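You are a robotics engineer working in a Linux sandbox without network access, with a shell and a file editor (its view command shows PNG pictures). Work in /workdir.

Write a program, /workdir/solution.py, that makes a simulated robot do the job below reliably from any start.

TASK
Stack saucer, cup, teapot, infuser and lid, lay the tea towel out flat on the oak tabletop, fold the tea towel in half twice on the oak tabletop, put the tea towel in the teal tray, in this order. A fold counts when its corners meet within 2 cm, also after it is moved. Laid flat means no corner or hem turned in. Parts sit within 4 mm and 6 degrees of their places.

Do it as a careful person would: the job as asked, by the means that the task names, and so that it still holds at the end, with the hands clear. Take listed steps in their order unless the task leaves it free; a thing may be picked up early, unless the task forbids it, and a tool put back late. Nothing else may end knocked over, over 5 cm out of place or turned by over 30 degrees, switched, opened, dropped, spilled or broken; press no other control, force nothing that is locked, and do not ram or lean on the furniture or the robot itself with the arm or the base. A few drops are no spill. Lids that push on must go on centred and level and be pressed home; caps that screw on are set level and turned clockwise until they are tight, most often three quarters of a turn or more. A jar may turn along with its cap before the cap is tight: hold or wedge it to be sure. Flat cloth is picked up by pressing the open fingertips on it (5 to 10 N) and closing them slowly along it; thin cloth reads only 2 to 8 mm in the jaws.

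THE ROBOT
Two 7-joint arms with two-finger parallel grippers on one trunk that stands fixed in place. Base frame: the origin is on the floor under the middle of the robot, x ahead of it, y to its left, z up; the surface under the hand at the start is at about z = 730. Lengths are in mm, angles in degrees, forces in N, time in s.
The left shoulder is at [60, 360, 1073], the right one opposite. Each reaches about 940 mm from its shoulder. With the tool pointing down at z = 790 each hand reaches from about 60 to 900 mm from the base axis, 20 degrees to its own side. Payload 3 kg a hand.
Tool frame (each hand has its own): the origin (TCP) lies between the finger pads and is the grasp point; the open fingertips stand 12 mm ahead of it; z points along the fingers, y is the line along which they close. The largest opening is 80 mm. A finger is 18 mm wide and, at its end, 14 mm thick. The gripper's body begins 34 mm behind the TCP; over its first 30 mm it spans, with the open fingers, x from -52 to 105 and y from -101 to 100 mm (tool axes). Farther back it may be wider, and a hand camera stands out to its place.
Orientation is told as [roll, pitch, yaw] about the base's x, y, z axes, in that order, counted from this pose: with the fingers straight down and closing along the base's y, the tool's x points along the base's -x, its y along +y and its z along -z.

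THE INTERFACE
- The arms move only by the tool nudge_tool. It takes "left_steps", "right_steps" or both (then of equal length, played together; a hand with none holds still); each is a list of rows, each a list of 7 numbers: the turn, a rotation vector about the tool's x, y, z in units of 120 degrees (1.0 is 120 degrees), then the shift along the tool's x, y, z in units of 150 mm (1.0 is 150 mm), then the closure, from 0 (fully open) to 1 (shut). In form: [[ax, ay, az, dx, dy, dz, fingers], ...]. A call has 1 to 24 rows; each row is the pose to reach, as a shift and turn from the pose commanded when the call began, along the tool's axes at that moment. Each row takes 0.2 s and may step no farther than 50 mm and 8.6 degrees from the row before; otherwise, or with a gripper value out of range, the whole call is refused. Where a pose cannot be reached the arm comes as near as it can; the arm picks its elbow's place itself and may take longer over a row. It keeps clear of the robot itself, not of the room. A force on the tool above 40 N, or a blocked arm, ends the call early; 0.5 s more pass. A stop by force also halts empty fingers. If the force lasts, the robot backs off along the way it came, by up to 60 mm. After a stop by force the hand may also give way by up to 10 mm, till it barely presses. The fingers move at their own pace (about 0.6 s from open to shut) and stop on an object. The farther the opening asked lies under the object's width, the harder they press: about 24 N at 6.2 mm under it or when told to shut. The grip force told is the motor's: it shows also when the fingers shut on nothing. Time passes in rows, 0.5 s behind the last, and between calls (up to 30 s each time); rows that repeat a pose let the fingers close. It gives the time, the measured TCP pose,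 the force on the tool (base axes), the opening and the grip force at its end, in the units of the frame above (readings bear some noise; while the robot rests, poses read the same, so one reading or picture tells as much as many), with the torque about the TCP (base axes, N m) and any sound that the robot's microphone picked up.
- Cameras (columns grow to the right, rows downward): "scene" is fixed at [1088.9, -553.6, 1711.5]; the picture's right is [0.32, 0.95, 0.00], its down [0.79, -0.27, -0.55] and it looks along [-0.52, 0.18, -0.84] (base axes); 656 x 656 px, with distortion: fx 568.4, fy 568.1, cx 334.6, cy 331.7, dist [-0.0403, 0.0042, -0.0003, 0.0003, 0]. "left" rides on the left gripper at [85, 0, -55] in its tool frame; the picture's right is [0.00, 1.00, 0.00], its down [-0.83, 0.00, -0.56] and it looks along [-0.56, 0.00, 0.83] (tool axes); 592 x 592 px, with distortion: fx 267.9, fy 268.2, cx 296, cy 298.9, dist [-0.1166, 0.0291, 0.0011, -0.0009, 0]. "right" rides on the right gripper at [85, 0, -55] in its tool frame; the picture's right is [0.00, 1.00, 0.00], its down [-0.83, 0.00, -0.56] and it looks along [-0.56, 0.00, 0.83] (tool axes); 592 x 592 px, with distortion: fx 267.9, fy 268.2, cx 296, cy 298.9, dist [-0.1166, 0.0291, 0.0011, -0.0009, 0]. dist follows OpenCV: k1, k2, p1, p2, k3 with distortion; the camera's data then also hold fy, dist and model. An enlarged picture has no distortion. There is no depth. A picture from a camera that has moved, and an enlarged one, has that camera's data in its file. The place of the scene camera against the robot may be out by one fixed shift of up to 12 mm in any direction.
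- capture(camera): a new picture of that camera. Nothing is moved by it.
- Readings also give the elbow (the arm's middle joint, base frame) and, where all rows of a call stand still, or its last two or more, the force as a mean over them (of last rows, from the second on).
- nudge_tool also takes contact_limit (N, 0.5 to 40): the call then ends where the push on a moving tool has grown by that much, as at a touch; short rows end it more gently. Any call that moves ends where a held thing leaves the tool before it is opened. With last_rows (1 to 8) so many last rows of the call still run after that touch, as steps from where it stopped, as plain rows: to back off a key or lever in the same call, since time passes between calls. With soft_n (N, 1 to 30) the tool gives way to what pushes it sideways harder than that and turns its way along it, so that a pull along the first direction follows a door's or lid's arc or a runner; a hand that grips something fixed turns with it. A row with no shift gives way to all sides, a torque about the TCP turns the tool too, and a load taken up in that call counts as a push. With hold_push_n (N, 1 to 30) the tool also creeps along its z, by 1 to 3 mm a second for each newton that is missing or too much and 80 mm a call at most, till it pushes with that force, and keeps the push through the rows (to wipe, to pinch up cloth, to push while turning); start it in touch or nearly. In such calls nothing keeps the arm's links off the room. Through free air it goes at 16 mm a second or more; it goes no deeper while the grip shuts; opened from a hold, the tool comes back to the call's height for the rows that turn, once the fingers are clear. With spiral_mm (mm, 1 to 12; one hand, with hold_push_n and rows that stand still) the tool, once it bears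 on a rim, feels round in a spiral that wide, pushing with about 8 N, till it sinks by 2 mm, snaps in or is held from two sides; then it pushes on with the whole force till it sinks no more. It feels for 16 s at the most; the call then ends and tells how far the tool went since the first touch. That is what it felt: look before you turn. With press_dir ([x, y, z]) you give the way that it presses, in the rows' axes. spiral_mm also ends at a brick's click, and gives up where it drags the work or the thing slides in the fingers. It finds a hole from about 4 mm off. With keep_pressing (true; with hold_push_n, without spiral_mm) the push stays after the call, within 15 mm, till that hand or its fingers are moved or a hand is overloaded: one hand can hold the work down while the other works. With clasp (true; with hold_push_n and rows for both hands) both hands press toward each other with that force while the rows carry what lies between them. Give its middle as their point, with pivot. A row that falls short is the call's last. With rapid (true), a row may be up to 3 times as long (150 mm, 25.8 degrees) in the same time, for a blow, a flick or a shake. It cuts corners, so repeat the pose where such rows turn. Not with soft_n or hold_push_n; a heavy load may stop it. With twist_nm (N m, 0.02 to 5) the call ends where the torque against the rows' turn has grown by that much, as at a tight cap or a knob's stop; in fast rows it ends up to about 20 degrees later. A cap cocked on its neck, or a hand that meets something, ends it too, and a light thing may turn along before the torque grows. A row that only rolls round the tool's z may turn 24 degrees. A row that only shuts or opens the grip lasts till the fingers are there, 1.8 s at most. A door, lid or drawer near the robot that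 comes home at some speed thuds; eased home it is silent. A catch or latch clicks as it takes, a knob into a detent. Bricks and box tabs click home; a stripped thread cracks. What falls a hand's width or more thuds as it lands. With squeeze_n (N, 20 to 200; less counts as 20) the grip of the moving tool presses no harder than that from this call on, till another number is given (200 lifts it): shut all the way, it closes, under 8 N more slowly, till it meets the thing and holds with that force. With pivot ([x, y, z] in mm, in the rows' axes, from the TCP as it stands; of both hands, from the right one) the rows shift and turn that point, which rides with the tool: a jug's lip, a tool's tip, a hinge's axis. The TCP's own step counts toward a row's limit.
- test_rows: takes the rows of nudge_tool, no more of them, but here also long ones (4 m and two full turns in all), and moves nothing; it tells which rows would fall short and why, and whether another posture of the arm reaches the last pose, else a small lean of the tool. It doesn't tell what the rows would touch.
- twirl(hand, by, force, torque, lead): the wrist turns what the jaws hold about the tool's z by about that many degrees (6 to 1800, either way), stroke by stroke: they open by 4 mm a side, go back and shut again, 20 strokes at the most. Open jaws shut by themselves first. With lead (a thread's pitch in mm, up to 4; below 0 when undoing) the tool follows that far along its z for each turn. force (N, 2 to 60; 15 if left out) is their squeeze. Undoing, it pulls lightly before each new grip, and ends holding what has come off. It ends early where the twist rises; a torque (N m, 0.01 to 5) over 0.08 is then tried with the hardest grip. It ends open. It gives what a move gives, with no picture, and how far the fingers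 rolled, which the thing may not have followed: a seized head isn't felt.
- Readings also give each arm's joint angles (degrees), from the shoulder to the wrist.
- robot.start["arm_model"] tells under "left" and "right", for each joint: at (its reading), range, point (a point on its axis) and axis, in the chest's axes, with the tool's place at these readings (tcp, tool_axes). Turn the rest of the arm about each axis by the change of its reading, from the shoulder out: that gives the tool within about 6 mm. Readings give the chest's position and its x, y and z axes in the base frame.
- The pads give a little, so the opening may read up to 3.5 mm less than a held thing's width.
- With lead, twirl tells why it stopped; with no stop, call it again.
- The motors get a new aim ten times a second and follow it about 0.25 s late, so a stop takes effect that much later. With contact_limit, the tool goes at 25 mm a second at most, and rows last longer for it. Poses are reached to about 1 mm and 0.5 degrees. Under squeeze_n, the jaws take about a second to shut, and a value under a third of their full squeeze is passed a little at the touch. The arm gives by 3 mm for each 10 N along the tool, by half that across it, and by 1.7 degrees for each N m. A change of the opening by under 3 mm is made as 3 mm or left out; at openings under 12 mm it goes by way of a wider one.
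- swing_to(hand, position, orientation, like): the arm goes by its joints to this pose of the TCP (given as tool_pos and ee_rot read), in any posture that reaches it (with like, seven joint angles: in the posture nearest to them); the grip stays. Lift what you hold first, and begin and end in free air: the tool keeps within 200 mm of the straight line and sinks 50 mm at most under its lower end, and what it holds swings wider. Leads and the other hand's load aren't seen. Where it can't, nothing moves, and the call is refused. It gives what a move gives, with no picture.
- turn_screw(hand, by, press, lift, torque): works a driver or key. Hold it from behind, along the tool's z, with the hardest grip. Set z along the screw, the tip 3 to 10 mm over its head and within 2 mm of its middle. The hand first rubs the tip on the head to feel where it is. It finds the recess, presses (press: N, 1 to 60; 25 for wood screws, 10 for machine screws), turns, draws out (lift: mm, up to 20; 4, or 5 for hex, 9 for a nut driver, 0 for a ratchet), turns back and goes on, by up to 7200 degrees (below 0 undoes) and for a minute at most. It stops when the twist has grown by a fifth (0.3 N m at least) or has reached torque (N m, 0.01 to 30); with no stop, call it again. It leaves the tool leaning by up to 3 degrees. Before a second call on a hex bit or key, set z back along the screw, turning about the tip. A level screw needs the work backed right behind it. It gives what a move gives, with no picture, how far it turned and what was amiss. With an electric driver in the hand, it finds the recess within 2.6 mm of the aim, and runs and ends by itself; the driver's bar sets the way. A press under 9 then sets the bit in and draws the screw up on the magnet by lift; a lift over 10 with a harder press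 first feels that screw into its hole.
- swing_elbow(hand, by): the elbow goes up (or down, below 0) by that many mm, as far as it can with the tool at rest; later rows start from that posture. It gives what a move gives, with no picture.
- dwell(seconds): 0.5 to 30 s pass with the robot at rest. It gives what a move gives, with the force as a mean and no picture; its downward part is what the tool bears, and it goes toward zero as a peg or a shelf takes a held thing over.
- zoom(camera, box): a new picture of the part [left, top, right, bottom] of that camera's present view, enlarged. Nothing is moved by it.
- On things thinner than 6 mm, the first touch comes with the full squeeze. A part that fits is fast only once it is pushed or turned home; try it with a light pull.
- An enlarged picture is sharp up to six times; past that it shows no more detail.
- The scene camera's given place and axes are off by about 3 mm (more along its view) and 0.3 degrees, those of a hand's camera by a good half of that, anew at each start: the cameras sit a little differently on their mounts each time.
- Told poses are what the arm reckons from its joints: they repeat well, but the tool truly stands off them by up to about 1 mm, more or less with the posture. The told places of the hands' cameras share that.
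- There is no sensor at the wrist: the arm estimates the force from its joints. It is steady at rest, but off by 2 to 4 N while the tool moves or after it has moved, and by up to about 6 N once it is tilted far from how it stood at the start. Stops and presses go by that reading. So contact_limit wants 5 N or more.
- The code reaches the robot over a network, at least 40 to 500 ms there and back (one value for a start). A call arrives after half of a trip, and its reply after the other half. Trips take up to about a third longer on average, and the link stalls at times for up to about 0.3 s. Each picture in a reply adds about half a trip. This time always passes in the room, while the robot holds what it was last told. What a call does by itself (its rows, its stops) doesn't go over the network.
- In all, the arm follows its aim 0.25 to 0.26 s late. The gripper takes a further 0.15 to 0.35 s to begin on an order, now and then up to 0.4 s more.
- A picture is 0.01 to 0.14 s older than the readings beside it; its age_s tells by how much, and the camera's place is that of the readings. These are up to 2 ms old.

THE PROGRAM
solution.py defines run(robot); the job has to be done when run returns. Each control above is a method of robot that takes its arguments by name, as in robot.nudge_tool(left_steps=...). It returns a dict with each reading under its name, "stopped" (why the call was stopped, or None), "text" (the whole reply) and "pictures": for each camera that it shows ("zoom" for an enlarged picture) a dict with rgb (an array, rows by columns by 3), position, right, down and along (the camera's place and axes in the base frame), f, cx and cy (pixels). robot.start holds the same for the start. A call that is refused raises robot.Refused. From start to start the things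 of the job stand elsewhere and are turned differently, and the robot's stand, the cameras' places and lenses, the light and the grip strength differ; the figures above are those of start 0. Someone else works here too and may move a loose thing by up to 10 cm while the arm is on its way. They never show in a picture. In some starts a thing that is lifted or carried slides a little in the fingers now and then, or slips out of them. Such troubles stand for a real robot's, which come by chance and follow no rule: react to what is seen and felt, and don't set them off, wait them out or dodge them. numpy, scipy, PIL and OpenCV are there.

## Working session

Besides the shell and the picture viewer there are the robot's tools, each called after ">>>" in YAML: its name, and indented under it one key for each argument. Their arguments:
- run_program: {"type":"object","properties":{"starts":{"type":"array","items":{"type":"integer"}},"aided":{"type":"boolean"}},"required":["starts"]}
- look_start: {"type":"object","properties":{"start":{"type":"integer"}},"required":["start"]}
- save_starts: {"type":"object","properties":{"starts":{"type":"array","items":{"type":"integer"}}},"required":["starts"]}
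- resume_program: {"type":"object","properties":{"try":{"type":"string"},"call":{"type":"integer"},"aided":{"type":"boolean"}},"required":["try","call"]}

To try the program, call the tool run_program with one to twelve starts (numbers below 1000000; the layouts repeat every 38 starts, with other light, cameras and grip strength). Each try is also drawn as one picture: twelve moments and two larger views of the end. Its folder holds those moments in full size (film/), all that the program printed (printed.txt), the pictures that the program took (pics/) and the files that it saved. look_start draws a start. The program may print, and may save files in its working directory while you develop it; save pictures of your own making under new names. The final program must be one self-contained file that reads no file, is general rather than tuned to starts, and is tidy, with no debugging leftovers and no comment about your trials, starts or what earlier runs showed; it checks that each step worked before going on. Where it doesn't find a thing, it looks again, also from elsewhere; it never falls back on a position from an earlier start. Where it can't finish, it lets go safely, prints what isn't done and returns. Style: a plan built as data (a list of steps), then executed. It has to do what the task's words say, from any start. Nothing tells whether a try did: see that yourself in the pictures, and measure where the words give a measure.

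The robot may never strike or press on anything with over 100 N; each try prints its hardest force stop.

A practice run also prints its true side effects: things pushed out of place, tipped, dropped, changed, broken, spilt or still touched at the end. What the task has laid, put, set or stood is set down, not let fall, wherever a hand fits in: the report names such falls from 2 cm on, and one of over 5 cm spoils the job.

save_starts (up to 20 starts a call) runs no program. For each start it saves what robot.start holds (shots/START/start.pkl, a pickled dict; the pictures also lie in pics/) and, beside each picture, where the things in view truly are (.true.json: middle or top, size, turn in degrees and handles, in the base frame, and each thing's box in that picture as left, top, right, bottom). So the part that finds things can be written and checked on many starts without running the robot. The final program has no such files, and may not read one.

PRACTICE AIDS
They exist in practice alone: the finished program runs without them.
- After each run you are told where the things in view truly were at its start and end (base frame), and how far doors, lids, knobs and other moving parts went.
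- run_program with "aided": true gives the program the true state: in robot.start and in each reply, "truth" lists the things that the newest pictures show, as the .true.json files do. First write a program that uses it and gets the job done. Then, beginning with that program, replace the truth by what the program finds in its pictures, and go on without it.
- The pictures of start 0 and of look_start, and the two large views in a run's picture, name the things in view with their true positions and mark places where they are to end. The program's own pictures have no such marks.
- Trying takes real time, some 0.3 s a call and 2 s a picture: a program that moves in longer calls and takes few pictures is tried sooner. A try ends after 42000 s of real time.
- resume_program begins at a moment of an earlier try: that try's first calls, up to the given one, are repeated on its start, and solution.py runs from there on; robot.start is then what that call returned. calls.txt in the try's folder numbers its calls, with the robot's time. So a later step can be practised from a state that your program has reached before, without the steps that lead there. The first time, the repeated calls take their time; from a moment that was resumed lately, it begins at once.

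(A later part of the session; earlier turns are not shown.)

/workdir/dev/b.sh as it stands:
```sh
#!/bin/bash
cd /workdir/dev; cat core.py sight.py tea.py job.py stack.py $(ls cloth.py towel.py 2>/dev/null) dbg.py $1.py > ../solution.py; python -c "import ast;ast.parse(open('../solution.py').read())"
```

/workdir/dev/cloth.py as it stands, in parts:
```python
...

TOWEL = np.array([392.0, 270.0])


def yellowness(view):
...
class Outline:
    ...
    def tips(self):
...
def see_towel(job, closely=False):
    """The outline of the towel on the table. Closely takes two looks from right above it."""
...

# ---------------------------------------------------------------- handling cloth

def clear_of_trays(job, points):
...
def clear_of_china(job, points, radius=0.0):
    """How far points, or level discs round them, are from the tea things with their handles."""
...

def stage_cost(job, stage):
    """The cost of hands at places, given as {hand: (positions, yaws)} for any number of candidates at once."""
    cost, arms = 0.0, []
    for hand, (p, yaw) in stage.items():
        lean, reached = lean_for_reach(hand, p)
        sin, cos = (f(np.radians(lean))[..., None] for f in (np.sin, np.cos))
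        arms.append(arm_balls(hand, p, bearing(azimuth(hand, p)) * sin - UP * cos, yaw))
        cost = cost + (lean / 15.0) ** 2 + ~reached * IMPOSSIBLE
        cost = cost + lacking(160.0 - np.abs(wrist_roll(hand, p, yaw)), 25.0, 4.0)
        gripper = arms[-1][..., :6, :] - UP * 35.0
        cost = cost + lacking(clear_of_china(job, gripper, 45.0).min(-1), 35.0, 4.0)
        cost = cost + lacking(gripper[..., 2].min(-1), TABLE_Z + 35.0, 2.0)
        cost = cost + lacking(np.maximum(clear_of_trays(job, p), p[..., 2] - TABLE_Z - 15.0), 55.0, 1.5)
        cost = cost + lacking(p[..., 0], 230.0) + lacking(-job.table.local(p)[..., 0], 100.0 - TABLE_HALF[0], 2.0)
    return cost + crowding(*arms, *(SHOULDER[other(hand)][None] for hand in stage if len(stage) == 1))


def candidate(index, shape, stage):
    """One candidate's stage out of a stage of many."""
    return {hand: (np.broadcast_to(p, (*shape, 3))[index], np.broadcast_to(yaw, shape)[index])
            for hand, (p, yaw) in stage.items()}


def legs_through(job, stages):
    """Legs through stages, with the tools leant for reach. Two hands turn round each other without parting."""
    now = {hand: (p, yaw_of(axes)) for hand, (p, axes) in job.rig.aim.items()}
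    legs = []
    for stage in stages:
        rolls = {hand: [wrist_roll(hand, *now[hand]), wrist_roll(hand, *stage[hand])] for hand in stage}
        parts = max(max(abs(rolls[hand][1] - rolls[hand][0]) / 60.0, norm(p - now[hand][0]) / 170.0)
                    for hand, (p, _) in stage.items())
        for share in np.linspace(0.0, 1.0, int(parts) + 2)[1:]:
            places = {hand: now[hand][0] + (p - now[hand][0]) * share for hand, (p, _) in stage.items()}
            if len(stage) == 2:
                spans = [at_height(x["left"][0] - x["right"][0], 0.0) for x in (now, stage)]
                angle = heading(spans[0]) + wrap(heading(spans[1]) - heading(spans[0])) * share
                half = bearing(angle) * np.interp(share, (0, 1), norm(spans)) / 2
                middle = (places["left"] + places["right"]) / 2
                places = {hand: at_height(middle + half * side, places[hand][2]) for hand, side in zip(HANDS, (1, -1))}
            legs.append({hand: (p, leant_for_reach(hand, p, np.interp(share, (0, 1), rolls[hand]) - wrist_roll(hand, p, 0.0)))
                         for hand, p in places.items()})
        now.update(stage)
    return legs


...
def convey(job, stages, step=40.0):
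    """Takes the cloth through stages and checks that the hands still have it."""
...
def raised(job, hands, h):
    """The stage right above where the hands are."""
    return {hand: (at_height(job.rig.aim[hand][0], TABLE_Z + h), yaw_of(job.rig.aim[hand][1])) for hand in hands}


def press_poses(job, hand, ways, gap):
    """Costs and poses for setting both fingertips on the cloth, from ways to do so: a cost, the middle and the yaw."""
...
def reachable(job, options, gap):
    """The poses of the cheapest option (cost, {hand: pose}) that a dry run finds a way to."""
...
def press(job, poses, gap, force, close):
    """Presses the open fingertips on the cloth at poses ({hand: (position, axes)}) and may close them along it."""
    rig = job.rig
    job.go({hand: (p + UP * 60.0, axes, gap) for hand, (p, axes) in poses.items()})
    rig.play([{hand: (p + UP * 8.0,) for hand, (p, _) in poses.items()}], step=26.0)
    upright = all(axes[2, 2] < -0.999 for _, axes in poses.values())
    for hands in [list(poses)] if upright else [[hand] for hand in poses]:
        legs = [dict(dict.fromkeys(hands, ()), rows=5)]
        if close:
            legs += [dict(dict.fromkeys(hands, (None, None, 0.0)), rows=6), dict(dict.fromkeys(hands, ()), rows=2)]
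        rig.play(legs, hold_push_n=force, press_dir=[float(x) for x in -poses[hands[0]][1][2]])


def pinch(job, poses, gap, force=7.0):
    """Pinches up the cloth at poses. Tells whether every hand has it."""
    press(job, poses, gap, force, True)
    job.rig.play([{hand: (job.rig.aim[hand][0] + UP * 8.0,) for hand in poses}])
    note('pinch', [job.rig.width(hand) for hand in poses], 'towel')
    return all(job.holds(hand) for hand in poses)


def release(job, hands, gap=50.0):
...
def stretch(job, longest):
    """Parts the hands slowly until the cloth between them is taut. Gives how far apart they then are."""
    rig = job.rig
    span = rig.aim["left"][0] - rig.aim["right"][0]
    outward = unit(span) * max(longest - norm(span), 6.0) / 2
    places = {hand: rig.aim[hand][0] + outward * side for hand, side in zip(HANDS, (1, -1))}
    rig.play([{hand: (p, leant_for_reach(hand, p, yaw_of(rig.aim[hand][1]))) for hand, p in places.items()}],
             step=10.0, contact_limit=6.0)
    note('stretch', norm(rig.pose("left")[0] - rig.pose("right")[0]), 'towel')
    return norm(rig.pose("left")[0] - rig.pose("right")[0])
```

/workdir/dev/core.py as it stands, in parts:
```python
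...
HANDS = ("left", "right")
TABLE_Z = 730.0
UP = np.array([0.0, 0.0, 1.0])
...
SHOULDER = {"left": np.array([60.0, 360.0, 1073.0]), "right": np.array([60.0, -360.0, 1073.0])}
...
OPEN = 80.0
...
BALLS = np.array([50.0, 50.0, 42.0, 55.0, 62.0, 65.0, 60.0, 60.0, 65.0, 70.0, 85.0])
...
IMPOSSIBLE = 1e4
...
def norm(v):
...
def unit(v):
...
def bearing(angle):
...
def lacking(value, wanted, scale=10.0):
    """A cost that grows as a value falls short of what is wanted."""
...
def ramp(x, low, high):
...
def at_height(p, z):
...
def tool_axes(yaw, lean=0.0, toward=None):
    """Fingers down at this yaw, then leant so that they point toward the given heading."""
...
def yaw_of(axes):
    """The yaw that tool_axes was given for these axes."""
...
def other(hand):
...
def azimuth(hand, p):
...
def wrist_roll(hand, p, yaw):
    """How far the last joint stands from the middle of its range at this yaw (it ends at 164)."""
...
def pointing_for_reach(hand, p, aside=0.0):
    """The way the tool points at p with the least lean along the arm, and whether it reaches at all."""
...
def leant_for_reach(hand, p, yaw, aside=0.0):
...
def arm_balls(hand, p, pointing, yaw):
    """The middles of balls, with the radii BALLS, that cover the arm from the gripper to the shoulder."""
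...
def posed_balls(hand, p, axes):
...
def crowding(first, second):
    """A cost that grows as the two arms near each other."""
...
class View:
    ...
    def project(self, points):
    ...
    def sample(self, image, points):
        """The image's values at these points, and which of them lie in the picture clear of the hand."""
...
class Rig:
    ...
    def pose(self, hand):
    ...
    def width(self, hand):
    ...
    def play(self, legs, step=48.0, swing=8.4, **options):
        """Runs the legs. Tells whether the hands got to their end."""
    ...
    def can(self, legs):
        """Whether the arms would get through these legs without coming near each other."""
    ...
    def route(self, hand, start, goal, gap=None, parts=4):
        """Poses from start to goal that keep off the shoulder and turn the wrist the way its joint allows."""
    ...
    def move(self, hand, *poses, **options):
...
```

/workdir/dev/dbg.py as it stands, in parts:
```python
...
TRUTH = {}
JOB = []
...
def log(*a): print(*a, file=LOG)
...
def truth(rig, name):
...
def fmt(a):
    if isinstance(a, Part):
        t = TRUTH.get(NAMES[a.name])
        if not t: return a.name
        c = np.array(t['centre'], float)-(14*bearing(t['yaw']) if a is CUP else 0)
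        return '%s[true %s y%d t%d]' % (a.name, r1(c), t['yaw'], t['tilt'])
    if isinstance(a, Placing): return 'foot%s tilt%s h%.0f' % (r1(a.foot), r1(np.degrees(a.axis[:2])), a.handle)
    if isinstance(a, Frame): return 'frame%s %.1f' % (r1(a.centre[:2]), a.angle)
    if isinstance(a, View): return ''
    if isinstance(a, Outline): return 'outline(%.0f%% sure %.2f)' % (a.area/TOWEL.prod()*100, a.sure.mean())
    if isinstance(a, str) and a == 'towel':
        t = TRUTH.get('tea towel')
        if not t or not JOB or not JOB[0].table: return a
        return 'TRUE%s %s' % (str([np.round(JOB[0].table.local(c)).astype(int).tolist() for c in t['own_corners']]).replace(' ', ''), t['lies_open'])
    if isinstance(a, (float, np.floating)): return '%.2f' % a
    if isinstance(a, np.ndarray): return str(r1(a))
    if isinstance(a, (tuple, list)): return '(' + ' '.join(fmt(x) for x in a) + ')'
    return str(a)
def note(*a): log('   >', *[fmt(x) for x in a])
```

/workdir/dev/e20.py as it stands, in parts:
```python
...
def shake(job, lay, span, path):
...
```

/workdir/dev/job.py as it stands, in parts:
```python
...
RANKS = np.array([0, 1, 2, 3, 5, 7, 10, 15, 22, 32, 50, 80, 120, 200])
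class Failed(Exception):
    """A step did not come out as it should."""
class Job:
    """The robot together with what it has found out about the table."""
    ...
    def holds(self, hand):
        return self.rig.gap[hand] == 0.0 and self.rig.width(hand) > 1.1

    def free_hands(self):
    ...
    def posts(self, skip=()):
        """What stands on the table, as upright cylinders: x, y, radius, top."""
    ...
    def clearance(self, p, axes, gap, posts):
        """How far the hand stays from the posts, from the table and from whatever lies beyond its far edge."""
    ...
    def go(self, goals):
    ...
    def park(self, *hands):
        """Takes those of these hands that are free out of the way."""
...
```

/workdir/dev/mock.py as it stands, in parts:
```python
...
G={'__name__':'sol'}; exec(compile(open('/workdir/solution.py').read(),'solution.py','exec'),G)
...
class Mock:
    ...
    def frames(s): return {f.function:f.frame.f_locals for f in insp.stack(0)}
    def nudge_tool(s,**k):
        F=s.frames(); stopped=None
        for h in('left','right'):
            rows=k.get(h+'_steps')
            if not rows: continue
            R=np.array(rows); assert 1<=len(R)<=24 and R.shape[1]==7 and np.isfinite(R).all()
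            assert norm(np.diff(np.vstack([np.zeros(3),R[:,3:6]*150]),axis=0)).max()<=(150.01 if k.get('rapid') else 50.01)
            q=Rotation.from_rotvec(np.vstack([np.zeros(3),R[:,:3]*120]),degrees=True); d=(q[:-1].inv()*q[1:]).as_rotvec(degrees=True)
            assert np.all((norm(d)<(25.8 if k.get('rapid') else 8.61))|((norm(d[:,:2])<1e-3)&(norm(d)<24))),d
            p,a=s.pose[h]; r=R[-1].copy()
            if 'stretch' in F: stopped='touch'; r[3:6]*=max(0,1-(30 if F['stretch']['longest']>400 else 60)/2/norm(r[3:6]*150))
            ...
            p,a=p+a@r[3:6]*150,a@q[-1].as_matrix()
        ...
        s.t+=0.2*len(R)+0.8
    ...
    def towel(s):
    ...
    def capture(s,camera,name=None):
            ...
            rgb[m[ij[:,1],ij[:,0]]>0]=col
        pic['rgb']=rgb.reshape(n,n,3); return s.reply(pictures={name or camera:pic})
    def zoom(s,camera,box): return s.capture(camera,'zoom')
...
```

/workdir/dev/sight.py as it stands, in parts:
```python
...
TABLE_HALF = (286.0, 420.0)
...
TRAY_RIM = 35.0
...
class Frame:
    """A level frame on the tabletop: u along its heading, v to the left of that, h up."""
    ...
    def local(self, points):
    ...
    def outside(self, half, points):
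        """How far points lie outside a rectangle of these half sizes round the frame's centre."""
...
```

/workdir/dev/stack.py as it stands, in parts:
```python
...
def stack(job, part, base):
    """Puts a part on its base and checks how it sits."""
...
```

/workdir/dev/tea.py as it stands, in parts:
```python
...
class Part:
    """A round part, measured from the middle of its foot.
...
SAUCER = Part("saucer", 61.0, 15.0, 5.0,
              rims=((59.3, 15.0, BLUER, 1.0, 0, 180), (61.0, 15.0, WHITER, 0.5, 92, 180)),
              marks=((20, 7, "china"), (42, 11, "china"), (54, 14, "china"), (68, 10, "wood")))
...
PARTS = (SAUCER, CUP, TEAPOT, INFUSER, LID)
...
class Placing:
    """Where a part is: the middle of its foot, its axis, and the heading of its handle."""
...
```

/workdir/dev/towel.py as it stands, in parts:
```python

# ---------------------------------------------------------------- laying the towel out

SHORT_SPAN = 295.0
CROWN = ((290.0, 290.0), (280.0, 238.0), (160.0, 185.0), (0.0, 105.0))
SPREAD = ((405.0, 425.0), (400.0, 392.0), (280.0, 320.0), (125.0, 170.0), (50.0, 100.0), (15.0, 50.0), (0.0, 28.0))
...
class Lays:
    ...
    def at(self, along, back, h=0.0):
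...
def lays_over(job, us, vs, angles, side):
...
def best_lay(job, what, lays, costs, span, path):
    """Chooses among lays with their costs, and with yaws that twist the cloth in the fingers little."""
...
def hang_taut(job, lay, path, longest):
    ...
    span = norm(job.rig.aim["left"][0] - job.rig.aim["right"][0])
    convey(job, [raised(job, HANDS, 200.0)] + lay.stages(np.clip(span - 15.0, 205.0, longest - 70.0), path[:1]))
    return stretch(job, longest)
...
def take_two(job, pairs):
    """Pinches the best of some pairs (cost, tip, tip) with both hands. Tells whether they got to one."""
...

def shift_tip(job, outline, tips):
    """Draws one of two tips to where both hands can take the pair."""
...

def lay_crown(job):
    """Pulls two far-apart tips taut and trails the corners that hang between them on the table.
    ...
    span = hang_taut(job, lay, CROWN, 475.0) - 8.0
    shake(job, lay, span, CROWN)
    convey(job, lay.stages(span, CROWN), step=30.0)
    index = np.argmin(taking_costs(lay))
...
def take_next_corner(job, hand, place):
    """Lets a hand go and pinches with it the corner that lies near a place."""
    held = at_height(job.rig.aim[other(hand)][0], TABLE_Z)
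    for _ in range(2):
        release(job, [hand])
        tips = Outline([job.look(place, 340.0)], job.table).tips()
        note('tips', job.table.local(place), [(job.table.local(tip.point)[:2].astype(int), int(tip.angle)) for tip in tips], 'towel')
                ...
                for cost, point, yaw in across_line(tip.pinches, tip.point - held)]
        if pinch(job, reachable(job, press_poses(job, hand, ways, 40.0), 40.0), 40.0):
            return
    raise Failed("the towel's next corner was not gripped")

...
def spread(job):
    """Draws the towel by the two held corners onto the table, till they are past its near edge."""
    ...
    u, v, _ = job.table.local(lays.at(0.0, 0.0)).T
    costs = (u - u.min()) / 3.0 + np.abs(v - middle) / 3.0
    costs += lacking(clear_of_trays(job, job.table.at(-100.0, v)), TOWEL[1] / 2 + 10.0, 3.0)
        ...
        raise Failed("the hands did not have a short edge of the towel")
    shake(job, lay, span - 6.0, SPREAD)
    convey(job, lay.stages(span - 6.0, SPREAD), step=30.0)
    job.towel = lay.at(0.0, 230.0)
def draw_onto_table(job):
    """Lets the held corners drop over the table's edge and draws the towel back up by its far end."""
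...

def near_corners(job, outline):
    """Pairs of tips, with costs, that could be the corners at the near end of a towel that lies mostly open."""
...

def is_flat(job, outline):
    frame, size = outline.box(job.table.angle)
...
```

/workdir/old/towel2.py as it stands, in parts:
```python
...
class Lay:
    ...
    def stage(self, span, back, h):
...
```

```bash
cd /workdir; cat dev/stack.py
```

```text
# ---------------------------------------------------------------- stacking

HOVER = 95.0


def sight_part(job, hand, part, guess):
    """The part's placing from where the hand is, or None if it isn't near the guess."""
    view = job.rig.zoom(hand, guess.at(part.height * 0.7), part.radius + 28.0)
    placing, match = fit_part(view, part, guess, 10.0)
    marks = mark_match([view], [surfaces(view)], part, placing.foot, placing.axis, on_ground=False)
    note('sight', part, placing, match, marks)
    if match < 0.33 or marks < 0.65 or placing.tilt() > 25.0:
        return None
    if part.limbs:
        placing.handle += wrap(handle_heading([view], part, placing) - placing.handle,
                               180.0 if part is TEAPOT else 360.0)
    return placing


def measure(job, hand, part, last=None):
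    """The mean of two looks at a part from opposite sides, or None if it isn't near where it was."""
    guess = job.placings[part]
    job.hover(guess.at(part.height), HOVER, [hand], last)
    if hand not in job.rig.cast:
        job.capture(hand)
    first = sight_part(job, hand, part, guess)
    if first is None:
        return None
    job.turn_half_round(hand)
    guess = Placing(first.at(part.height) - guess.axis * part.height, guess.axis, first.handle)
    second = sight_part(job, hand, part, guess)
    if second is None or norm((first.at(part.height) - second.at(part.height))[:2]) > 12.0:
        return None
    placing = Placing((first.foot + second.foot) / 2, unit(first.axis + second.axis), (first.handle + second.handle) / 2)
    note('measure', part, placing)
    return placing


def find_again(job, part):
    """Searches round a part's last place, then over the whole table."""
    places = [job.placings[part].foot] + [job.table.at(u, v) for u, v in ((-60, 260), (-60, 0), (100, 200), (-60, -260))]
    taken = [(neighbour, placing.foot) for neighbour, placing in job.placings.items() if neighbour is not part]
    views = []
    for place in places:
        views.append(job.look(at_height(place, TABLE_Z), 330.0))
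        found = search_parts(views, [part], job.table, taken)
        if found:
            job.placings[part] = found[part]
            if part.limbs:
                found[part].handle = handle_heading(views, part, found[part])
            return
    raise Failed("the %s was not found" % part.name)


def floor_under(job, p):
    """The height of the tabletop or of the tea tray's floor at a point."""
    on_tray = np.all(np.abs(job.tea_tray.local(p)[:2]) < TEA_TRAY_HALF)
    return TABLE_Z + TRAY_FLOOR * on_tray


def inspect(job, hand, part, last=None):
    """Measures a part from close by, following it if it has been moved. Heights are taken from what it stands on."""
    for _ in range(3):
        placing = measure(job, hand, part, last)
        if placing:
            middle, base = placing.at(part.height * 0.8), job.under.get(part)
            floor = job.placings[base].foot[2] + base.seat if base else floor_under(job, middle)
            if placing.tilt() < 2.5:
                placing.foot, placing.axis = middle - UP * part.height * 0.8, UP
            if abs(placing.foot[2] - floor) < 8.0:
                placing.foot[2] = floor + 0.6 * part.radius * norm(placing.axis[:2])
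            job.placings[part] = placing
            return placing
        find_again(job, part)
    raise Failed("the %s could not be measured" % part.name)


def grasp_pose(part, placing, yaw, side, lean):
    """The tool's pose on a part; side tells on which side of the tool the part's axis lies."""
    radius, height, inward = part.grip
    across = bearing(yaw + 90.0) * side
    axes = turn(np.cross(across, UP), inward) @ tool_axes(yaw, lean)
    return placing.foot + tipped(placing.axis) @ (UP * height - across * radius), tipped(placing.axis) @ axes


def seat_of(job, base):
    """The placing that the next part has when it sits on the base."""
    placing = job.placings[base]
    return Placing(placing.at(base.height * 0.8) + UP * (base.seat - base.height * 0.8), UP, placing.handle)


def plan_transfer(job, part, seat, spins, hands=HANDS):
    """Chooses hand, grasp and one of the turns for taking a part to a placing."""
    source = job.placings[part]
    posts, end_posts = job.posts(skip=[part]), job.posts(skip=PARTS[:PARTS.index(part) + 1])
    grasps = [(yaw, 1.0) for yaw in np.arange(0.0, 360.0, 15.0)]
    if part is CUP:
        grasps = [(source.handle + way - 90.0 * side, side) for way in (0.0, 90.0, -90.0) for side in (1.0, -1.0)]
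    options = []
    for hand, (yaw, side), lean in product(hands, grasps, (0.0, 10.0, -10.0, 20.0, -20.0, -30.0)):
        p, axes = grasp_pose(part, source, yaw, side, lean)
        cost = job.pose_cost(hand, p, axes, part.jaws[0], posts) + strain(hand, at_height(p, seat.foot[2] + 90.0), axes)
        cost += abs(lean) * (3.0 if part is TEAPOT else 1.0) + job.turn_cost(hand, p, axes)
        cost += norm(job.rig.aim[hand][0] - p) / 50.0
        for spin in spins if cost < IMPOSSIBLE else ():
            q, final = grasp_pose(part, seat, yaw + spin, side, lean)
            roll = abs(wrist_roll(hand, q, yaw + spin) - wrist_roll(hand, p, yaw))
            total = cost + job.pose_cost(hand, q, final, part.jaws[0], end_posts) + roll / 20.0
            options.append((total + strain(hand, q + UP * 70.0, final), hand, yaw, side, lean, spin))
    if not options or min(options)[0] >= IMPOSSIBLE:
        raise Failed("no hand can take the %s to its place" % part.name)
    note('plan', part, min(options))
    return min(options)[1:]


def holds(rig, hand, part):
    return abs(rig.width(hand) - part.jaws[1]) < 3.5


def let_go(job, hand, gap, rise=70.0):
    rig = job.rig
    p, axes = rig.aim[hand]
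    rig.move(hand, (None, None, gap))
    rig.move(hand, (p + UP * 30.0,), (p + UP * rise,), step=30.0)


def pick(job, hand, part, p, axes):
    """Closes the hand on a part at a pose. Gives how far the tool stands from that pose, in its own axes."""
    rig, gap, wanted = job.rig, part.jaws[0], p
    job.park(other(hand))
    above = p + job.placings[part].axis * 20.0
    job.go({hand: (above + UP * 30.0, axes, gap)})
    clear = rig.move(hand, (above,), (), step=15.0, contact_limit=8.0)
    if clear and part is TEAPOT:
        rig.move(hand, (p - UP * 7.0,), step=8.0, contact_limit=5.0)
        wanted = p = at_height(p, rig.pose(hand)[0][2] + 2.0)
    if clear and rig.move(hand, (p,), step=8.0, contact_limit=8.0):
        rig.move(hand, (None, None, 0.0))
    if not holds(rig, hand, part):
        let_go(job, hand, gap)
        raise Failed("the %s was not gripped" % part.name)
    return axes.T @ (rig.pose(hand)[0] - wanted) * [1.0, 0.0, 1.0]


def carry(job, hand, part, p, axes):
    """Takes the held part to a pose of the tool, no higher than needed."""
    rig = job.rig
    here, now = rig.aim[hand]
    posts = job.posts(skip=[part])
    track = np.linspace(here, p, 12)[:, None, :2]
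    near = np.linalg.norm(track - posts[:, :2], axis=-1).min(0) < posts[:, 2] + part.grip[0] + 90.0
    z = max(p[2], here[2] + 25.0, posts[near, 3].max(initial=0.0) + part.grip[1] + 15.0)
    across = rig.route(hand, (at_height(here, z), now), (at_height(p, z), axes))
    rig.move(hand, (here + UP * 12.0,), (at_height(here, z),), *across, (p,), (), step=28.0, swing=6.0)
    if not holds(rig, hand, part):
        job.under.pop(part, None)
        job.placings[part] = Placing(at_height(rig.pose(hand)[0], TABLE_Z), UP)
        let_go(job, hand, part.jaws[0])
        find_again(job, part)
        raise Failed("the %s slipped out of the fingers" % part.name)


def lower(job, hand, p, axes, beyond):
    """Lowers the held part until it bears on something. Gives the height left to the pose, or None without a touch."""
    rig = job.rig
    rig.move(hand, (at_height(p, rig.aim[hand][0][2]), axes), ())
    if rig.move(hand, (p - UP * beyond,), step=5.0, contact_limit=6.0):
        return None
    return rig.pose(hand)[0][2] - p[2]


def put_down(job, hand, part, spot, p, axes):
    """Stands the held part on a free spot, for which the tool has this pose."""
    carry(job, hand, part, p + UP * 25.0, axes)
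    lower(job, hand, p, axes, 10.0)
    job.under.pop(part, None)
    job.placings[part] = spot
    let_go(job, hand, part.jaws[0])


def take_off(job, part):
    """Takes a part off the stack and back to where it came from."""
    spot = job.homes[part]
    spins = [wrap(spot.handle - job.placings[part].handle)] if part.limbs else (-45.0, 0.0, 45.0)
    hand, yaw, side, lean, spin = plan_transfer(job, part, spot, spins)
    pick(job, hand, part, *grasp_pose(part, job.placings[part], yaw, side, lean))
    put_down(job, hand, part, spot, *grasp_pose(part, spot, yaw + spin, side, lean))


def plan_stacking(job, part, base, hands=HANDS):
    """Chooses hand, grasp and turn for putting a part on its base. Handles end up along the table's depth."""
    handle, spins = job.placings[part].handle, np.arange(-90.0, 91.0, 45.0)
    if part.limbs:
        spins = [wrap(job.table.angle + way - handle) for way in (0.0, 180.0)]
    if part is TEAPOT:
        spins = [wrap(job.placings[base].handle - handle)]
    return plan_transfer(job, part, seat_of(job, base), spins, hands)


def stack(job, part, base):
    """Puts a part on its base and checks how it sits."""
    if part in job.under:
        take_off(job, part)
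    hand = plan_stacking(job, part, base)[0]
    inspect(job, hand, base)
    source = inspect(job, hand, part, plan_stacking(job, part, base, [hand])[1])
    hand, yaw, side, lean, spin = plan_stacking(job, part, base, [hand])
    grasp = grasp_pose(part, source, yaw, side, lean)
    miss = pick(job, hand, part, *grasp)
    seat = seat_of(job, base)
    p, axes = grasp_pose(part, seat, yaw + spin, side, lean)
    p = p + axes @ miss
    carry(job, hand, part, p + UP * (base.height - base.seat + 12.0), axes)
    left = lower(job, hand, p, axes, 4.0)
    note('down', part, left, job.capture(hand))
    if left is None or left > 7.0:
        put_down(job, hand, part, source, *grasp)
        raise Failed("the %s did not go into the %s" % (part.name, base.name))
    job.homes[part], job.under[part] = source, base
    job.placings[part] = Placing(seat.foot.copy(), UP, source.handle + spin)
    let_go(job, hand, part.jaws[0])
    placing = inspect(job, hand, part)
    off = placing.at(part.height * 0.8) - seat.at(part.height * 0.8)
    note('seated', part, off, placing.tilt())
    if placing.tilt() > 3.0 or norm(off[:2]) > 2.8 or abs(off[2]) > 6.0:
        raise Failed("the %s does not sit on the %s" % (part.name, base.name))
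```

```bash
cd /workdir; python - <<'E'
s=open('dev/cloth.py').read()
a=s.index('def stage_cost'); b=s.index('def candidate')
s=s[:a]+'''def arm_room(job, hand, p, axes):
    """How far a whole arm stays above the trays and off the tea things."""
    undersides = posed_balls(hand, p, axes) - UP * BALLS[:, None]
    return min(clear_of_china(job, undersides, BALLS).min(), undersides[:, 2].min() - TABLE_Z - TRAY_RIM)


def asides(stage):
    """How two hands that are close lean their tools toward each other, which keeps the arms apart."""
    if len(stage) == 1:
        return dict.fromkeys(stage, 0.0)
    across = at_height(stage["right"][0] - stage["left"][0], 0.0)
    aside = unit(across) * 0.36 * ramp(-norm(across), -340.0, -300.0)[..., None]
    return {"left": aside, "right": -aside}


def poses_of(stage):
    return {hand: (stage[hand][0], leant_for_reach(hand, *stage[hand], aside)) for hand, aside in asides(stage).items()}


def stage_cost(job, stage):
    """The cost of hands at places, given as {hand: (positions, yaws)} for any number of candidates at once."""
    cost, arms = 0.0, []
    for hand, aside in asides(stage).items():
        p, yaw = stage[hand]
        pointing, reached = pointing_for_reach(hand, p, aside)
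        arms.append(arm_balls(hand, p, pointing, yaw))
        cost = cost + 30.0 * (1.0 + pointing[..., 2]) + ~reached * IMPOSSIBLE
        cost = cost + lacking(160.0 - np.abs(wrist_roll(hand, p, yaw)), 25.0, 4.0)
        gripper = arms[-1][..., :6, :] - UP * 35.0
        cost = cost + lacking(clear_of_china(job, gripper, 45.0).min(-1), 35.0, 4.0)
        over_table = job.table.outside(TABLE_HALF, gripper) < 45.0
        cost = cost + (lacking(gripper[..., 2], TABLE_Z + 30.0, 2.0) * over_table).max(-1)
        cost = cost + lacking(np.maximum(clear_of_trays(job, p), p[..., 2] - TABLE_Z - 15.0), 55.0, 1.5)
        cost = cost + lacking(p[..., 0], 230.0) + lacking(-job.table.local(p)[..., 0], 100.0 - TABLE_HALF[0], 2.0)
    return cost + crowding(*arms, *(SHOULDER[other(hand)][None] for hand in stage if len(stage) == 1))


'''+s[b:]
s=s.replace('''            legs.append({hand: (p, leant_for_reach(hand, p, np.interp(share, (0, 1), rolls[hand]) - wrist_roll(hand, p, 0.0)))
                         for hand, p in places.items()})
''','''            legs.append(poses_of({hand: (p, np.interp(share, (0, 1), rolls[hand]) - wrist_roll(hand, p, 0.0))
                                  for hand, p in places.items()}))
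''')
s=s.replace('''    """The stage right above where the hands are."""
    return {hand: (at_height(job.rig.aim[hand][0], TABLE_Z + h), yaw_of(job.rig.aim[hand][1])) for hand in hands}
''','''    """The stage in which the hands have risen, if need be, to a height above the table."""
    aims = {hand: job.rig.aim[hand] for hand in hands}
    return {hand: (at_height(p, max(p[2], TABLE_Z + h)), yaw_of(axes)) for hand, (p, axes) in aims.items()}
''')
a=s.index('        legs = [dict(dict.fromkeys(hands, ()), rows=5)]'); b=s.index('def pinch(')
s=s[:a]+'''        push = dict(hold_push_n=force, press_dir=[float(x) for x in -poses[hands[0]][1][2]], squeeze_n=SQUEEZE)
        legs = [dict(dict.fromkeys(hands, ()), rows=7)]
        if close:
            legs += [dict(dict.fromkeys(hands, (None, None, 22.0)), rows=3), dict.fromkeys(hands, (None, None, 0.0))]
        if not rig.play(legs, **push) and close and rig.reading["stopped"]:
            rig.play([dict(dict.fromkeys(hands, ()), rows=4)], **push)


'''+s[b:]
s=s.replace("def pinch(job, poses, gap, force=7.0)","def pinch(job, poses, gap, force=9.0)")
s=s.replace('''    places = {hand: rig.aim[hand][0] + outward * side for hand, side in zip(HANDS, (1, -1))}
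    rig.play([{hand: (p, leant_for_reach(hand, p, yaw_of(rig.aim[hand][1]))) for hand, p in places.items()}],
             step=10.0, contact_limit=6.0)
''','''    stage = {hand: (rig.aim[hand][0] + outward * side, yaw_of(rig.aim[hand][1])) for hand, side in zip(HANDS, (1, -1))}
    rig.play([poses_of(stage)], step=10.0, contact_limit=6.0)
''')
s=s.replace('''TOWEL = np.array([392.0, 270.0])
''','''TOWEL = np.array([392.0, 270.0])
SQUEEZE = 60.0
''')
s=s.replace('''# ---------------------------------------------------------------- handling cloth
''','''def lowest_point(views, guess):
    """The lowest point of the hanging towel: the foot of the solid that its outlines in several views enclose."""
    cell = 3.0
    across, upward = np.arange(-150.0, 151.0, cell), np.arange(-90.0, 241.0, cell)
    points = guess + np.stack(np.meshgrid(across, across, upward, indexing="ij"), -1)
    solid = np.ones(points.shape[:-1], bool)
    for view in views:
        values, seen = view.sample(ndimage.maximum_filter(yellowness(view), 3), points[solid])
        solid[solid] = seen & (values > 0.4)
    labels = ndimage.label(solid, np.ones((3, 3, 3)))[0]
    sizes = np.bincount(labels.ravel(), minlength=2)[1:]
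    if sizes.max() < 300:
        raise Failed("the hanging towel was not seen")
    body = points[labels == np.argmax(sizes) + 1]
    bottom = body[body[:, 2] < body[:, 2].min() + 2.5 * cell]
    lowest = bottom[np.argmin(bottom[:, 2])]
    return at_height(bottom[norm(bottom - lowest) < 30.0].mean(0), lowest[2] + cell / 2)


# ---------------------------------------------------------------- handling cloth
''')
open('dev/cloth.py','w').write(s)

s=open('dev/towel.py').read()
air='''

# ---------------------------------------------------------------- finding corners in the air

DIAGONAL = 456.0


def beside(tip, toward, back, up, lean):
    return tip - bearing(toward) * back + UP * up, tool_axes(toward, lean)


def approach(hand, tip):
    """The heading along which a hand can best reach up to a point in the air."""
    swing = np.interp(norm((tip - SHOULDER[hand])[:2]), (350.0, 550.0, 650.0, 750.0), (80.0, 60.0, 42.0, 36.0))
    return azimuth(hand, tip) + (swing if hand == "right" else -swing)


def looking_poses(hand, tip):
    side = 1.0 if hand == "right" else -1.0
    return [beside(tip, approach(hand, tip) + side * swing, 215.0, 80.0, 85.0) for swing in (22.0, 0.0, -22.0)]


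def reaching_poses(tip, toward):
    """Poses that bring the fingers, pointing upward, round a hanging corner from below."""
    return [beside(tip, toward, *place) for place in ((170.0, -30.0, 120.0), (15.0, -40.0, 125.0), (0.0, 20.0, 125.0))]


def legs_to_look(job, hand, tip):
    first, *rest = looking_poses(hand, tip)
    return [{hand: pose} for pose in job.rig.route(hand, job.rig.aim[hand], first, OPEN) + rest]


def hang_up(job, holder, twist):
    """Lifts the towel clear of the table, to where the other hand can reach its lower end. Gives that place."""
    taker, options = other(holder), []
    for u, v, h in product(np.arange(-200.0, -39.0, 40.0), np.arange(-100.0, 101.0, 40.0), (300.0, 345.0, 390.0)):
        tip = job.table.at(u, v, h)
        if pointing_for_reach(holder, tip + UP * DIAGONAL)[1]:
            room = min(arm_room(job, taker, *pose) for pose in reaching_poses(tip, approach(taker, tip))[:2])
            distance = norm((tip - SHOULDER[taker])[:2])
            options.append((norm(tip - job.table.at(-100.0, -20.0, 300.0)) / 10.0 + lacking(room, 60.0, 5.0)
                            + lacking(130.0, abs(distance - 570.0), 20.0), tip))
    options.sort(key=lambda option: option[0])
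    for rank in RANKS[RANKS < len(options)]:
        tip = options[rank][1]
        toward = approach(taker, tip)
        stages = [raised(job, [holder], 300.0), {holder: (tip + UP * DIAGONAL, toward + 180.0 + twist)}]
        reaching = [{taker: pose} for pose in reaching_poses(tip, toward)]
        if job.rig.can(legs_through(job, stages) + legs_to_look(job, taker, tip) + reaching):
            note('station', holder, rank, options[rank][0], job.table.local(tip))
            convey(job, stages)
            return tip
    raise Failed("no place was found to hang the towel")


def find_lowest_corner(job, hand, guess):
    """Looks at the hanging towel from three sides, and again if it ends far from the guess."""
    for _ in range(2):
        legs, views = legs_to_look(job, hand, guess), []
        if not job.rig.can(legs):
            break
        for part in (legs[:-2], legs[-2:-1], legs[-1:]):
            job.rig.play(part + [{hand: ()}])
            views.append(job.rig.capture(hand))
            note('look', 'low')
        tip = lowest_point(views, guess)
        note('lowest', tip, 'low', 'length', norm(tip - job.rig.aim[other(hand)][0]))
        if abs(tip[2] - guess[2]) < 130.0:
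            return tip
        guess = at_height(guess, tip[2] - 40.0)
    raise Failed("the lower end of the hanging towel was not found")


def levelling_legs(job, taker, tip, toward):
    """Legs that swing two hands from one above the other to side by side, with the tools turning downward."""
    holder = other(taker)
    top = job.rig.aim[holder][0]
    span, legs = np.clip(norm(top - tip) - 70.0, 250.0, 370.0), []
    for share in (1 / 3, 2 / 3, 1.0):
        line = bearing(toward) * np.sin(share * np.pi / 2) + UP * np.cos(share * np.pi / 2)
        middle = at_height((top + tip) / 2, np.interp(share, (0, 1), ((top + tip)[2] / 2, tip[2] + 120.0)))
        legs.append(poses_of({taker: (middle - line * span / 2, toward), holder: (middle + line * span / 2, toward + 180.0)}))
        if share < 1.0:
            legs[-1][taker] = beside(middle - line * span / 2, toward, 0.0, 0.0, 125.0 * (1.0 - share))
    return legs


def take_lowest_corner(job, holder, twist):
    """Hangs the towel from one hand and takes its lowest corner with the other. Gives how far down that hung."""
    rig, taker = job.rig, other(holder)
    tip = find_lowest_corner(job, taker, hang_up(job, holder, twist))
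    length = norm(tip - rig.aim[holder][0])
    for swing in (0.0, 12.0, -12.0, 24.0, -24.0):
        toward = approach(taker, tip) + swing
        poses, levelling = reaching_poses(tip, toward), levelling_legs(job, taker, tip, toward)
        if min(arm_room(job, taker, *pose) for pose in poses) > 10.0 and rig.can([{taker: pose} for pose in poses] + levelling):
            break
    else:
        raise Failed("the hand does not get to the hanging corner")
    rig.move(taker, *poses[:2])
    rig.move(taker, poses[2], (), (None, None, 0.0), step=22.0, squeeze_n=SQUEEZE)
    note('air', swing, rig.width(taker), 'held', rig.capture(taker))
    if not job.holds(taker):
        rig.move(taker, (None, None, OPEN), *poses[1::-1], looking_poses(taker, tip)[1])
        raise Failed("the hanging corner was not gripped")
    if not rig.play(levelling, step=40.0) or not all(map(job.holds, HANDS)):
        raise Failed("the towel slipped out of the fingers")
    note('level', 'held')
    return length


def hand_over(job, keeper):
    """Brings both hands close together high above the table and lets one of them go."""
    rig, hand, path = job.rig, other(keeper), ((0.0, 630.0),)
    lays = lays_over(job, np.arange(-260.0, -19.0, 40.0), np.arange(-100.0, 121.0, 40.0), np.arange(-150.0, -29.0, 20.0), 1.0)
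    here = {hand: p for hand, (p, _) in rig.aim.items()}
    costs = sum(norm(p - here[hand]) for hand, (p, _) in lays.stages(250.0, path)[0].items()) / 30.0
    costs += lacking(-job.table.outside(TABLE_HALF, lays.at(0.0, 0.0)), 100.0)
    convey(job, best_lay(job, "hand the towel over", lays, costs, 250.0, path).stages(250.0, path))
    rig.move(hand, (None, None, OPEN))
    p, axes = rig.aim[hand]
    p = p + unit(p - rig.aim[keeper][0]) * 130.0
    rig.move(hand, (p, leant_for_reach(hand, p, yaw_of(axes))))
'''
head='''

# ---------------------------------------------------------------- laying the towel out
'''
s=air+s
a=s.index('def shift_tip'); b=s.index('def lay_crown'); s=s[:a]+'''def take_anywhere(job, outline):
    """Pinches the towel with one hand, at best on a square corner far from its middle."""
    ways = [(cost + abs(tip.angle - 90.0) / 6.0 + (240.0 - norm(tip.point - outline.middle)) / 4.0, point, yaw)
            for tip in outline.tips() for cost, point, yaw in tip.pinches]
    ways += [(110.0, outline.middle, yaw) for yaw in (0.0, 60.0, 120.0)]
    if not pinch(job, reachable(job, [x for hand in HANDS for x in press_poses(job, hand, ways, 44.0)], 44.0), 44.0):
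        raise Failed("the towel was not gripped")


'''+s[b:]
s=s.replace("    shake(job, lay, span, CROWN)\n","    note('crown', 'held')\n").replace("    shake(job, lay, span - 6.0, SPREAD)\n","    note('edge', 'held')\n")
s=s.replace("np.clip(span - 15.0, 205.0, longest - 70.0)","np.clip(span - 15.0, 190.0, longest - 85.0)")
s=s.replace('''    held = at_height(job.rig.aim[other(hand)][0], TABLE_Z)
    for _ in range(2):
        release(job, [hand])
''','''    keeper = other(hand)
    p, axes = job.rig.aim[keeper]
    held = at_height(p, TABLE_Z)
    for aside in (0.5, 0.25):
        leant = leant_for_reach(keeper, p, yaw_of(axes), unit(place - held) * aside)
        if job.clearance(p, leant, 0.0, job.posts()) > 20.0 and job.rig.can([{keeper: (p, leant)}]):
            job.rig.move(keeper, (p, leant))
            break
    for gap in (44.0, 56.0):
        release(job, [hand])
''').replace("if pinch(job, reachable(job, press_poses(job, hand, ways, 40.0), 40.0), 40.0):\n            return\n    raise Failed(\"the towel's next","if pinch(job, reachable(job, press_poses(job, hand, ways, gap), gap), gap):\n            return\n    raise Failed(\"the towel's next")
s=s.replace("costs = (u - u.min()) / 3.0 + np.abs(v - middle) / 3.0","costs = np.abs(u + 330.0) / 3.0 + np.abs(v - middle) / 3.0")
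a=s.index('def near_corners'); b=s.index('def is_flat')
s=s[:a]+'''def short_edges(outline):
    """Pairs of square corners, with costs, that lie a short edge apart on a towel that is mostly open."""
    pairs = []
    for a, b in combinations(outline.tips(), 2):
        flaws = abs(norm(a.point - b.point) - TOWEL[1]), abs(a.angle - 90.0), abs(b.angle - 90.0)
        depth = abs(np.cross(unit(a.point - b.point), outline.middle - a.point)[2])
        if outline.area > 0.65 * TOWEL.prod() and flaws[0] < 40.0 and max(flaws[1:]) < 22.0 and depth > 145.0:
            pairs.append((sum(flaws) / 2.0, a, b))
    return pairs


def take_short_edge(job, attempt):
    """From the towel in one hand or both, gets to both holding the ends of a short edge."""
    holders = [hand for hand in HANDS if job.holds(hand)]
    holder = holders[attempt % len(holders)]
    for count in range(4):
        if job.holds(other(holder)):
            hand_over(job, holder)
        elif job.rig.gap[other(holder)] < OPEN:
            release(job, [other(holder)], OPEN)
            job.park(other(holder))
        length = take_lowest_corner(job, holder, (0.0, 70.0, -70.0)[attempt % 3])
        holder = other(holder)
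        if length > DIAGONAL - 18.0 - 15.0 * count:
            return take_next_corner(job, *lay_crown(job))
    raise Failed("the towel did not hang open")


def open_out(job, attempt):
    """One round of getting a short edge into the hands and spreading the towel by it."""
    if len(job.free_hands()) < 2:
        take_short_edge(job, attempt)
    elif not take_two(job, short_edges(job.outline)):
        take_anywhere(job, job.outline)
        take_short_edge(job, attempt)
    spread(job)
    draw_onto_table(job)


'''+s[b:]
open('dev/towel.py','w').write(s)
s=open('dev/job.py').read().replace("self.rig.width(hand) > 1.1","self.rig.width(hand) > 0.6"); open('dev/job.py','w').write(s)
s=open('dev/dbg.py').read()
s=s.replace('''    if isinstance(a, (float, np.floating))''','''    if isinstance(a, str) and a == 'low' and 'tea towel' in TRUTH:
        C = np.array(TRUTH['tea towel']['own_corners']); i = np.argsort(C[:, 2]); return 'LOW%d%s next+%d' % (i[0], str(C[i[0]].astype(int).tolist()).replace(' ', ''), C[i[1], 2] - C[i[0], 2])
    if isinstance(a, str) and a == 'held' and 'tea towel' in TRUTH:
        C = np.array(TRUTH['tea towel']['own_corners']); rig = JOB[0].rig
        return ' '.join('%s:c%d@%d' % (h[0], np.argmin(norm(C - rig.pose(h)[0])), norm(C - rig.pose(h)[0]).min()) for h in HANDS) + ' sides' + str([int(norm(C[i] - C[(i + 1) % 4])) for i in range(4)]).replace(' ', '')
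    if isinstance(a, (float, np.floating))''')
open('dev/dbg.py','w').write(s)
E
cat > dev/e22.py <<'E'
def setup(job):
    rig = job.rig; T = lambda n: truth(rig, n)
    t = T('oak tabletop'); job.table = tb = Frame(np.array(t['top'], float), t['yaw'] + 90)
    t = TRUTH.get('basket'); job.tray = Frame(np.array(t['top'], float), t['yaw'] + 90) if t else Frame(tb.at(-80, -300), tb.angle)
    job.tea_tray = Frame(tb.at(-71, 278), tb.angle); z = 4.
    for p in PARTS: job.placings[p] = Placing(tb.at(-176, 230, z), UP, tb.angle); z += p.seat
    job.placings[SAUCER] = Placing(tb.at(-176, 230, 4.), UP); job.towel = tb.at(-50, 0)
    job.placings[Part('other', 110., 72., 0, (), ())] = Placing(tb.at(0, 290, 4.), UP)
LIMIT = 110
def run(robot):
    job = Job(robot); JOB.append(job); setup(job)
    try:
        for it in range(8):
            if len(job.free_hands()) == 2:
                release(job, [h for h in HANDS if job.rig.gap[h] < OPEN], OPEN)
                job.outline = see_towel(job); note('STATE', it, job.rig.reading['time_s'])
                if is_flat(job, job.outline): break
            if job.rig.reading['time_s'] > LIMIT: break
            try: open_out(job, it)
            except Failed as e: note('FAILED', e, job.rig.reading['time_s'])
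    except Exception:
        import traceback; log(traceback.format_exc())
E
python - <<'E'
s=open('/workdir/dev/mock.py').read()
s=s.replace("        pic['rgb']=rgb.reshape(n,n,3); return","""        F=s.frames()
        if 'take_lowest_corner' in F:
            top=s.pose[F['take_lowest_corner']['holder']][0]; L=400 if F['take_short_edge']['count']==0 else 450; tip=top+[40,-30,-L]
            V=G['View'](dict(pic,rgb=np.zeros((n,n,3),np.uint8))); m=np.full((n,n,3),90,np.uint8)
            for poly in ([tip,tip+[60,60,80],tip+[0,0,200],tip+[-60,-60,80]],): cv2.fillPoly(m,[V.project(np.array(poly)).astype(np.int32)],(190,200,70))
            rgb=m
        pic['rgb']=rgb.reshape(n,n,3); return""")
open('/workdir/dev/mock.py','w').write(s)
E
dev/b.sh e22; cd /tmp; python /workdir/dev/mock.py 3 -v | grep -v "^#" | cut -c1-170; for n in 0 4 32 1 26 7 2 10 9 12; do python /workdir/dev/mock.py $n; done
```

```text
   > TRUE[[-59,19,1],[-82,-68,12],[-72,0,40],[97,97,1]] 0.29 outline(12% sure 1.00)
   > STATE 0 7.60
   > flat [-27.1, 11.9, 0.0] -26.13 [77.9, 179.1] [3.3, 40.5, 37.3, 13.0] 28.85 TRUE[[-59,19,1],[-82,-68,12],[-72,0,40],[97,97,1]] 0.29
   > reach 0 35.07 ((l [52.2, 79.3] -34.76 0.08))
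   > pinch (2.00) TRUE[[-59,19,1],[-82,-68,12],[-72,0,40],[97,97,1]] 0.29
   > station left 0 4.92 [-120.0, -20.0, 345.0]
   > convey TRUE[[-59,19,1],[-82,-68,12],[-72,0,40],[97,97,1]] 0.29
   > look LOW0[552,-31,731] next+0
   > look LOW0[552,-31,731] next+0
   > look LOW0[552,-31,731] next+0
   > lowest [530.7, -103.7, 1133.5] LOW0[552,-31,731] next+0 length 400.90
   > air 0.00 2.00 l:c2@762 r:c2@387 sides[90,74,198,174] 
   > level l:c2@501 r:c2@524 sides[90,74,198,174]
   > choose hand the towel over 8.85 305.00 ((l [-100.0, 105.0, 630.0] -90) (r [-100.0, -145.0, 630.0] 90))
   > convey TRUE[[-59,19,1],[-82,-68,12],[-72,0,40],[97,97,1]] 0.29
   > station right 0 25.26 [-80.0, -60.0, 390.0]
   > convey TRUE[[-59,19,1],[-82,-68,12],[-72,0,40],[97,97,1]] 0.29
   > look LOW0[552,-31,731] next+0
   > look LOW0[552,-31,731] next+0
   > look LOW0[552,-31,731] next+0
   > lowest [570.5, -141.2, 1127.5] LOW0[552,-31,731] next+0 length 451.31
   > air 0.00 2.00 l:c2@389 r:c2@808 sides[90,74,198,174] 
   > level l:c2@489 r:c1@542 sides[90,74,198,174]
   > choose hang the towel by its  14.98 22.65 ((l [110.0, 180.0, 105.0] -89) (r [110.0, -260.0, 105.0] 90))
   > convey TRUE[[-59,19,1],[-82,-68,12],[-72,0,40],[97,97,1]] 0.29
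   > stretch 445.01 TRUE[[-59,19,1],[-82,-68,12],[-72,0,40],[97,97,1]] 0.29
   > crown l:c2@327 r:c1@353 sides[90,74,198,174]
   > convey TRUE[[-59,19,1],[-82,-68,12],[-72,0,40],[97,97,1]] 0.29
   > tips [-40.0, -120.0, 0.0] (([108.0, -256.0] 42) ([61.0, -10.0] 57) ([-39.0, -119.0] 93)) TRUE[[-59,19,1],[-82,-68,12],[-72,0,40],[97,97,1]] 0.29
   > reach 0 15.54 ((l [-11.1, -105.1] -41.99 10.00))
   > pinch (2.00) TRUE[[-59,19,1],[-82,-68,12],[-72,0,40],[97,97,1]] 0.29
   > choose spread the towel 25.87 11.14 ((l [-330.0, 69.0, 28.0] -80) (r [-330.0, -165.0, 28.0] 51))
   > convey TRUE[[-59,19,1],[-82,-68,12],[-72,0,40],[97,97,1]] 0.29
   > stretch 245.00 TRUE[[-59,19,1],[-82,-68,12],[-72,0,40],[97,97,1]] 0.29
   > edge l:c2@418 r:c2@445 sides[90,74,198,174]
   > convey TRUE[[-59,19,1],[-82,-68,12],[-72,0,40],[97,97,1]] 0.29
   > laid outline(95% sure 1.00) TRUE[[-59,19,1],[-82,-68,12],[-72,0,40],[97,97,1]] 0.29
   > reach 0 0.42 ((r [16.8, -48.0] 0.00 0.08))
   > TRUE[[-59,19,1],[-82,-68,12],[-72,0,40],[97,97,1]] 0.29 outline(100% sure 1.00)
   > STATE 1 135.20
   > flat [-79.6, -15.0, 0.0] -0.39 [394.3, 271.5] [1.7, 2.3, 41.9, 3.1] 29.33 TRUE[[-59,19,1],[-82,-68,12],[-72,0,40],[97,97,1]] 0.29
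3 state draw_onto_table sim s 135 calls 70 cpu 5
0 state draw_onto_table sim s 129 calls 66 cpu 5
4 state draw_onto_table sim s 129 calls 65 cpu 4
32 state draw_onto_table sim s 129 calls 66 cpu 4
1 state draw_onto_table sim s 131 calls 67 cpu 4
26 state draw_onto_table sim s 126 calls 66 cpu 5
7 state draw_onto_table sim s 135 calls 69 cpu 5
2 state draw_onto_table sim s 133 calls 67 cpu 6
10 state draw_onto_table sim s 129 calls 66 cpu 5
9 state draw_onto_table sim s 136 calls 69 cpu 5
12 state draw_onto_table sim s 133 calls 67 cpu 5
```

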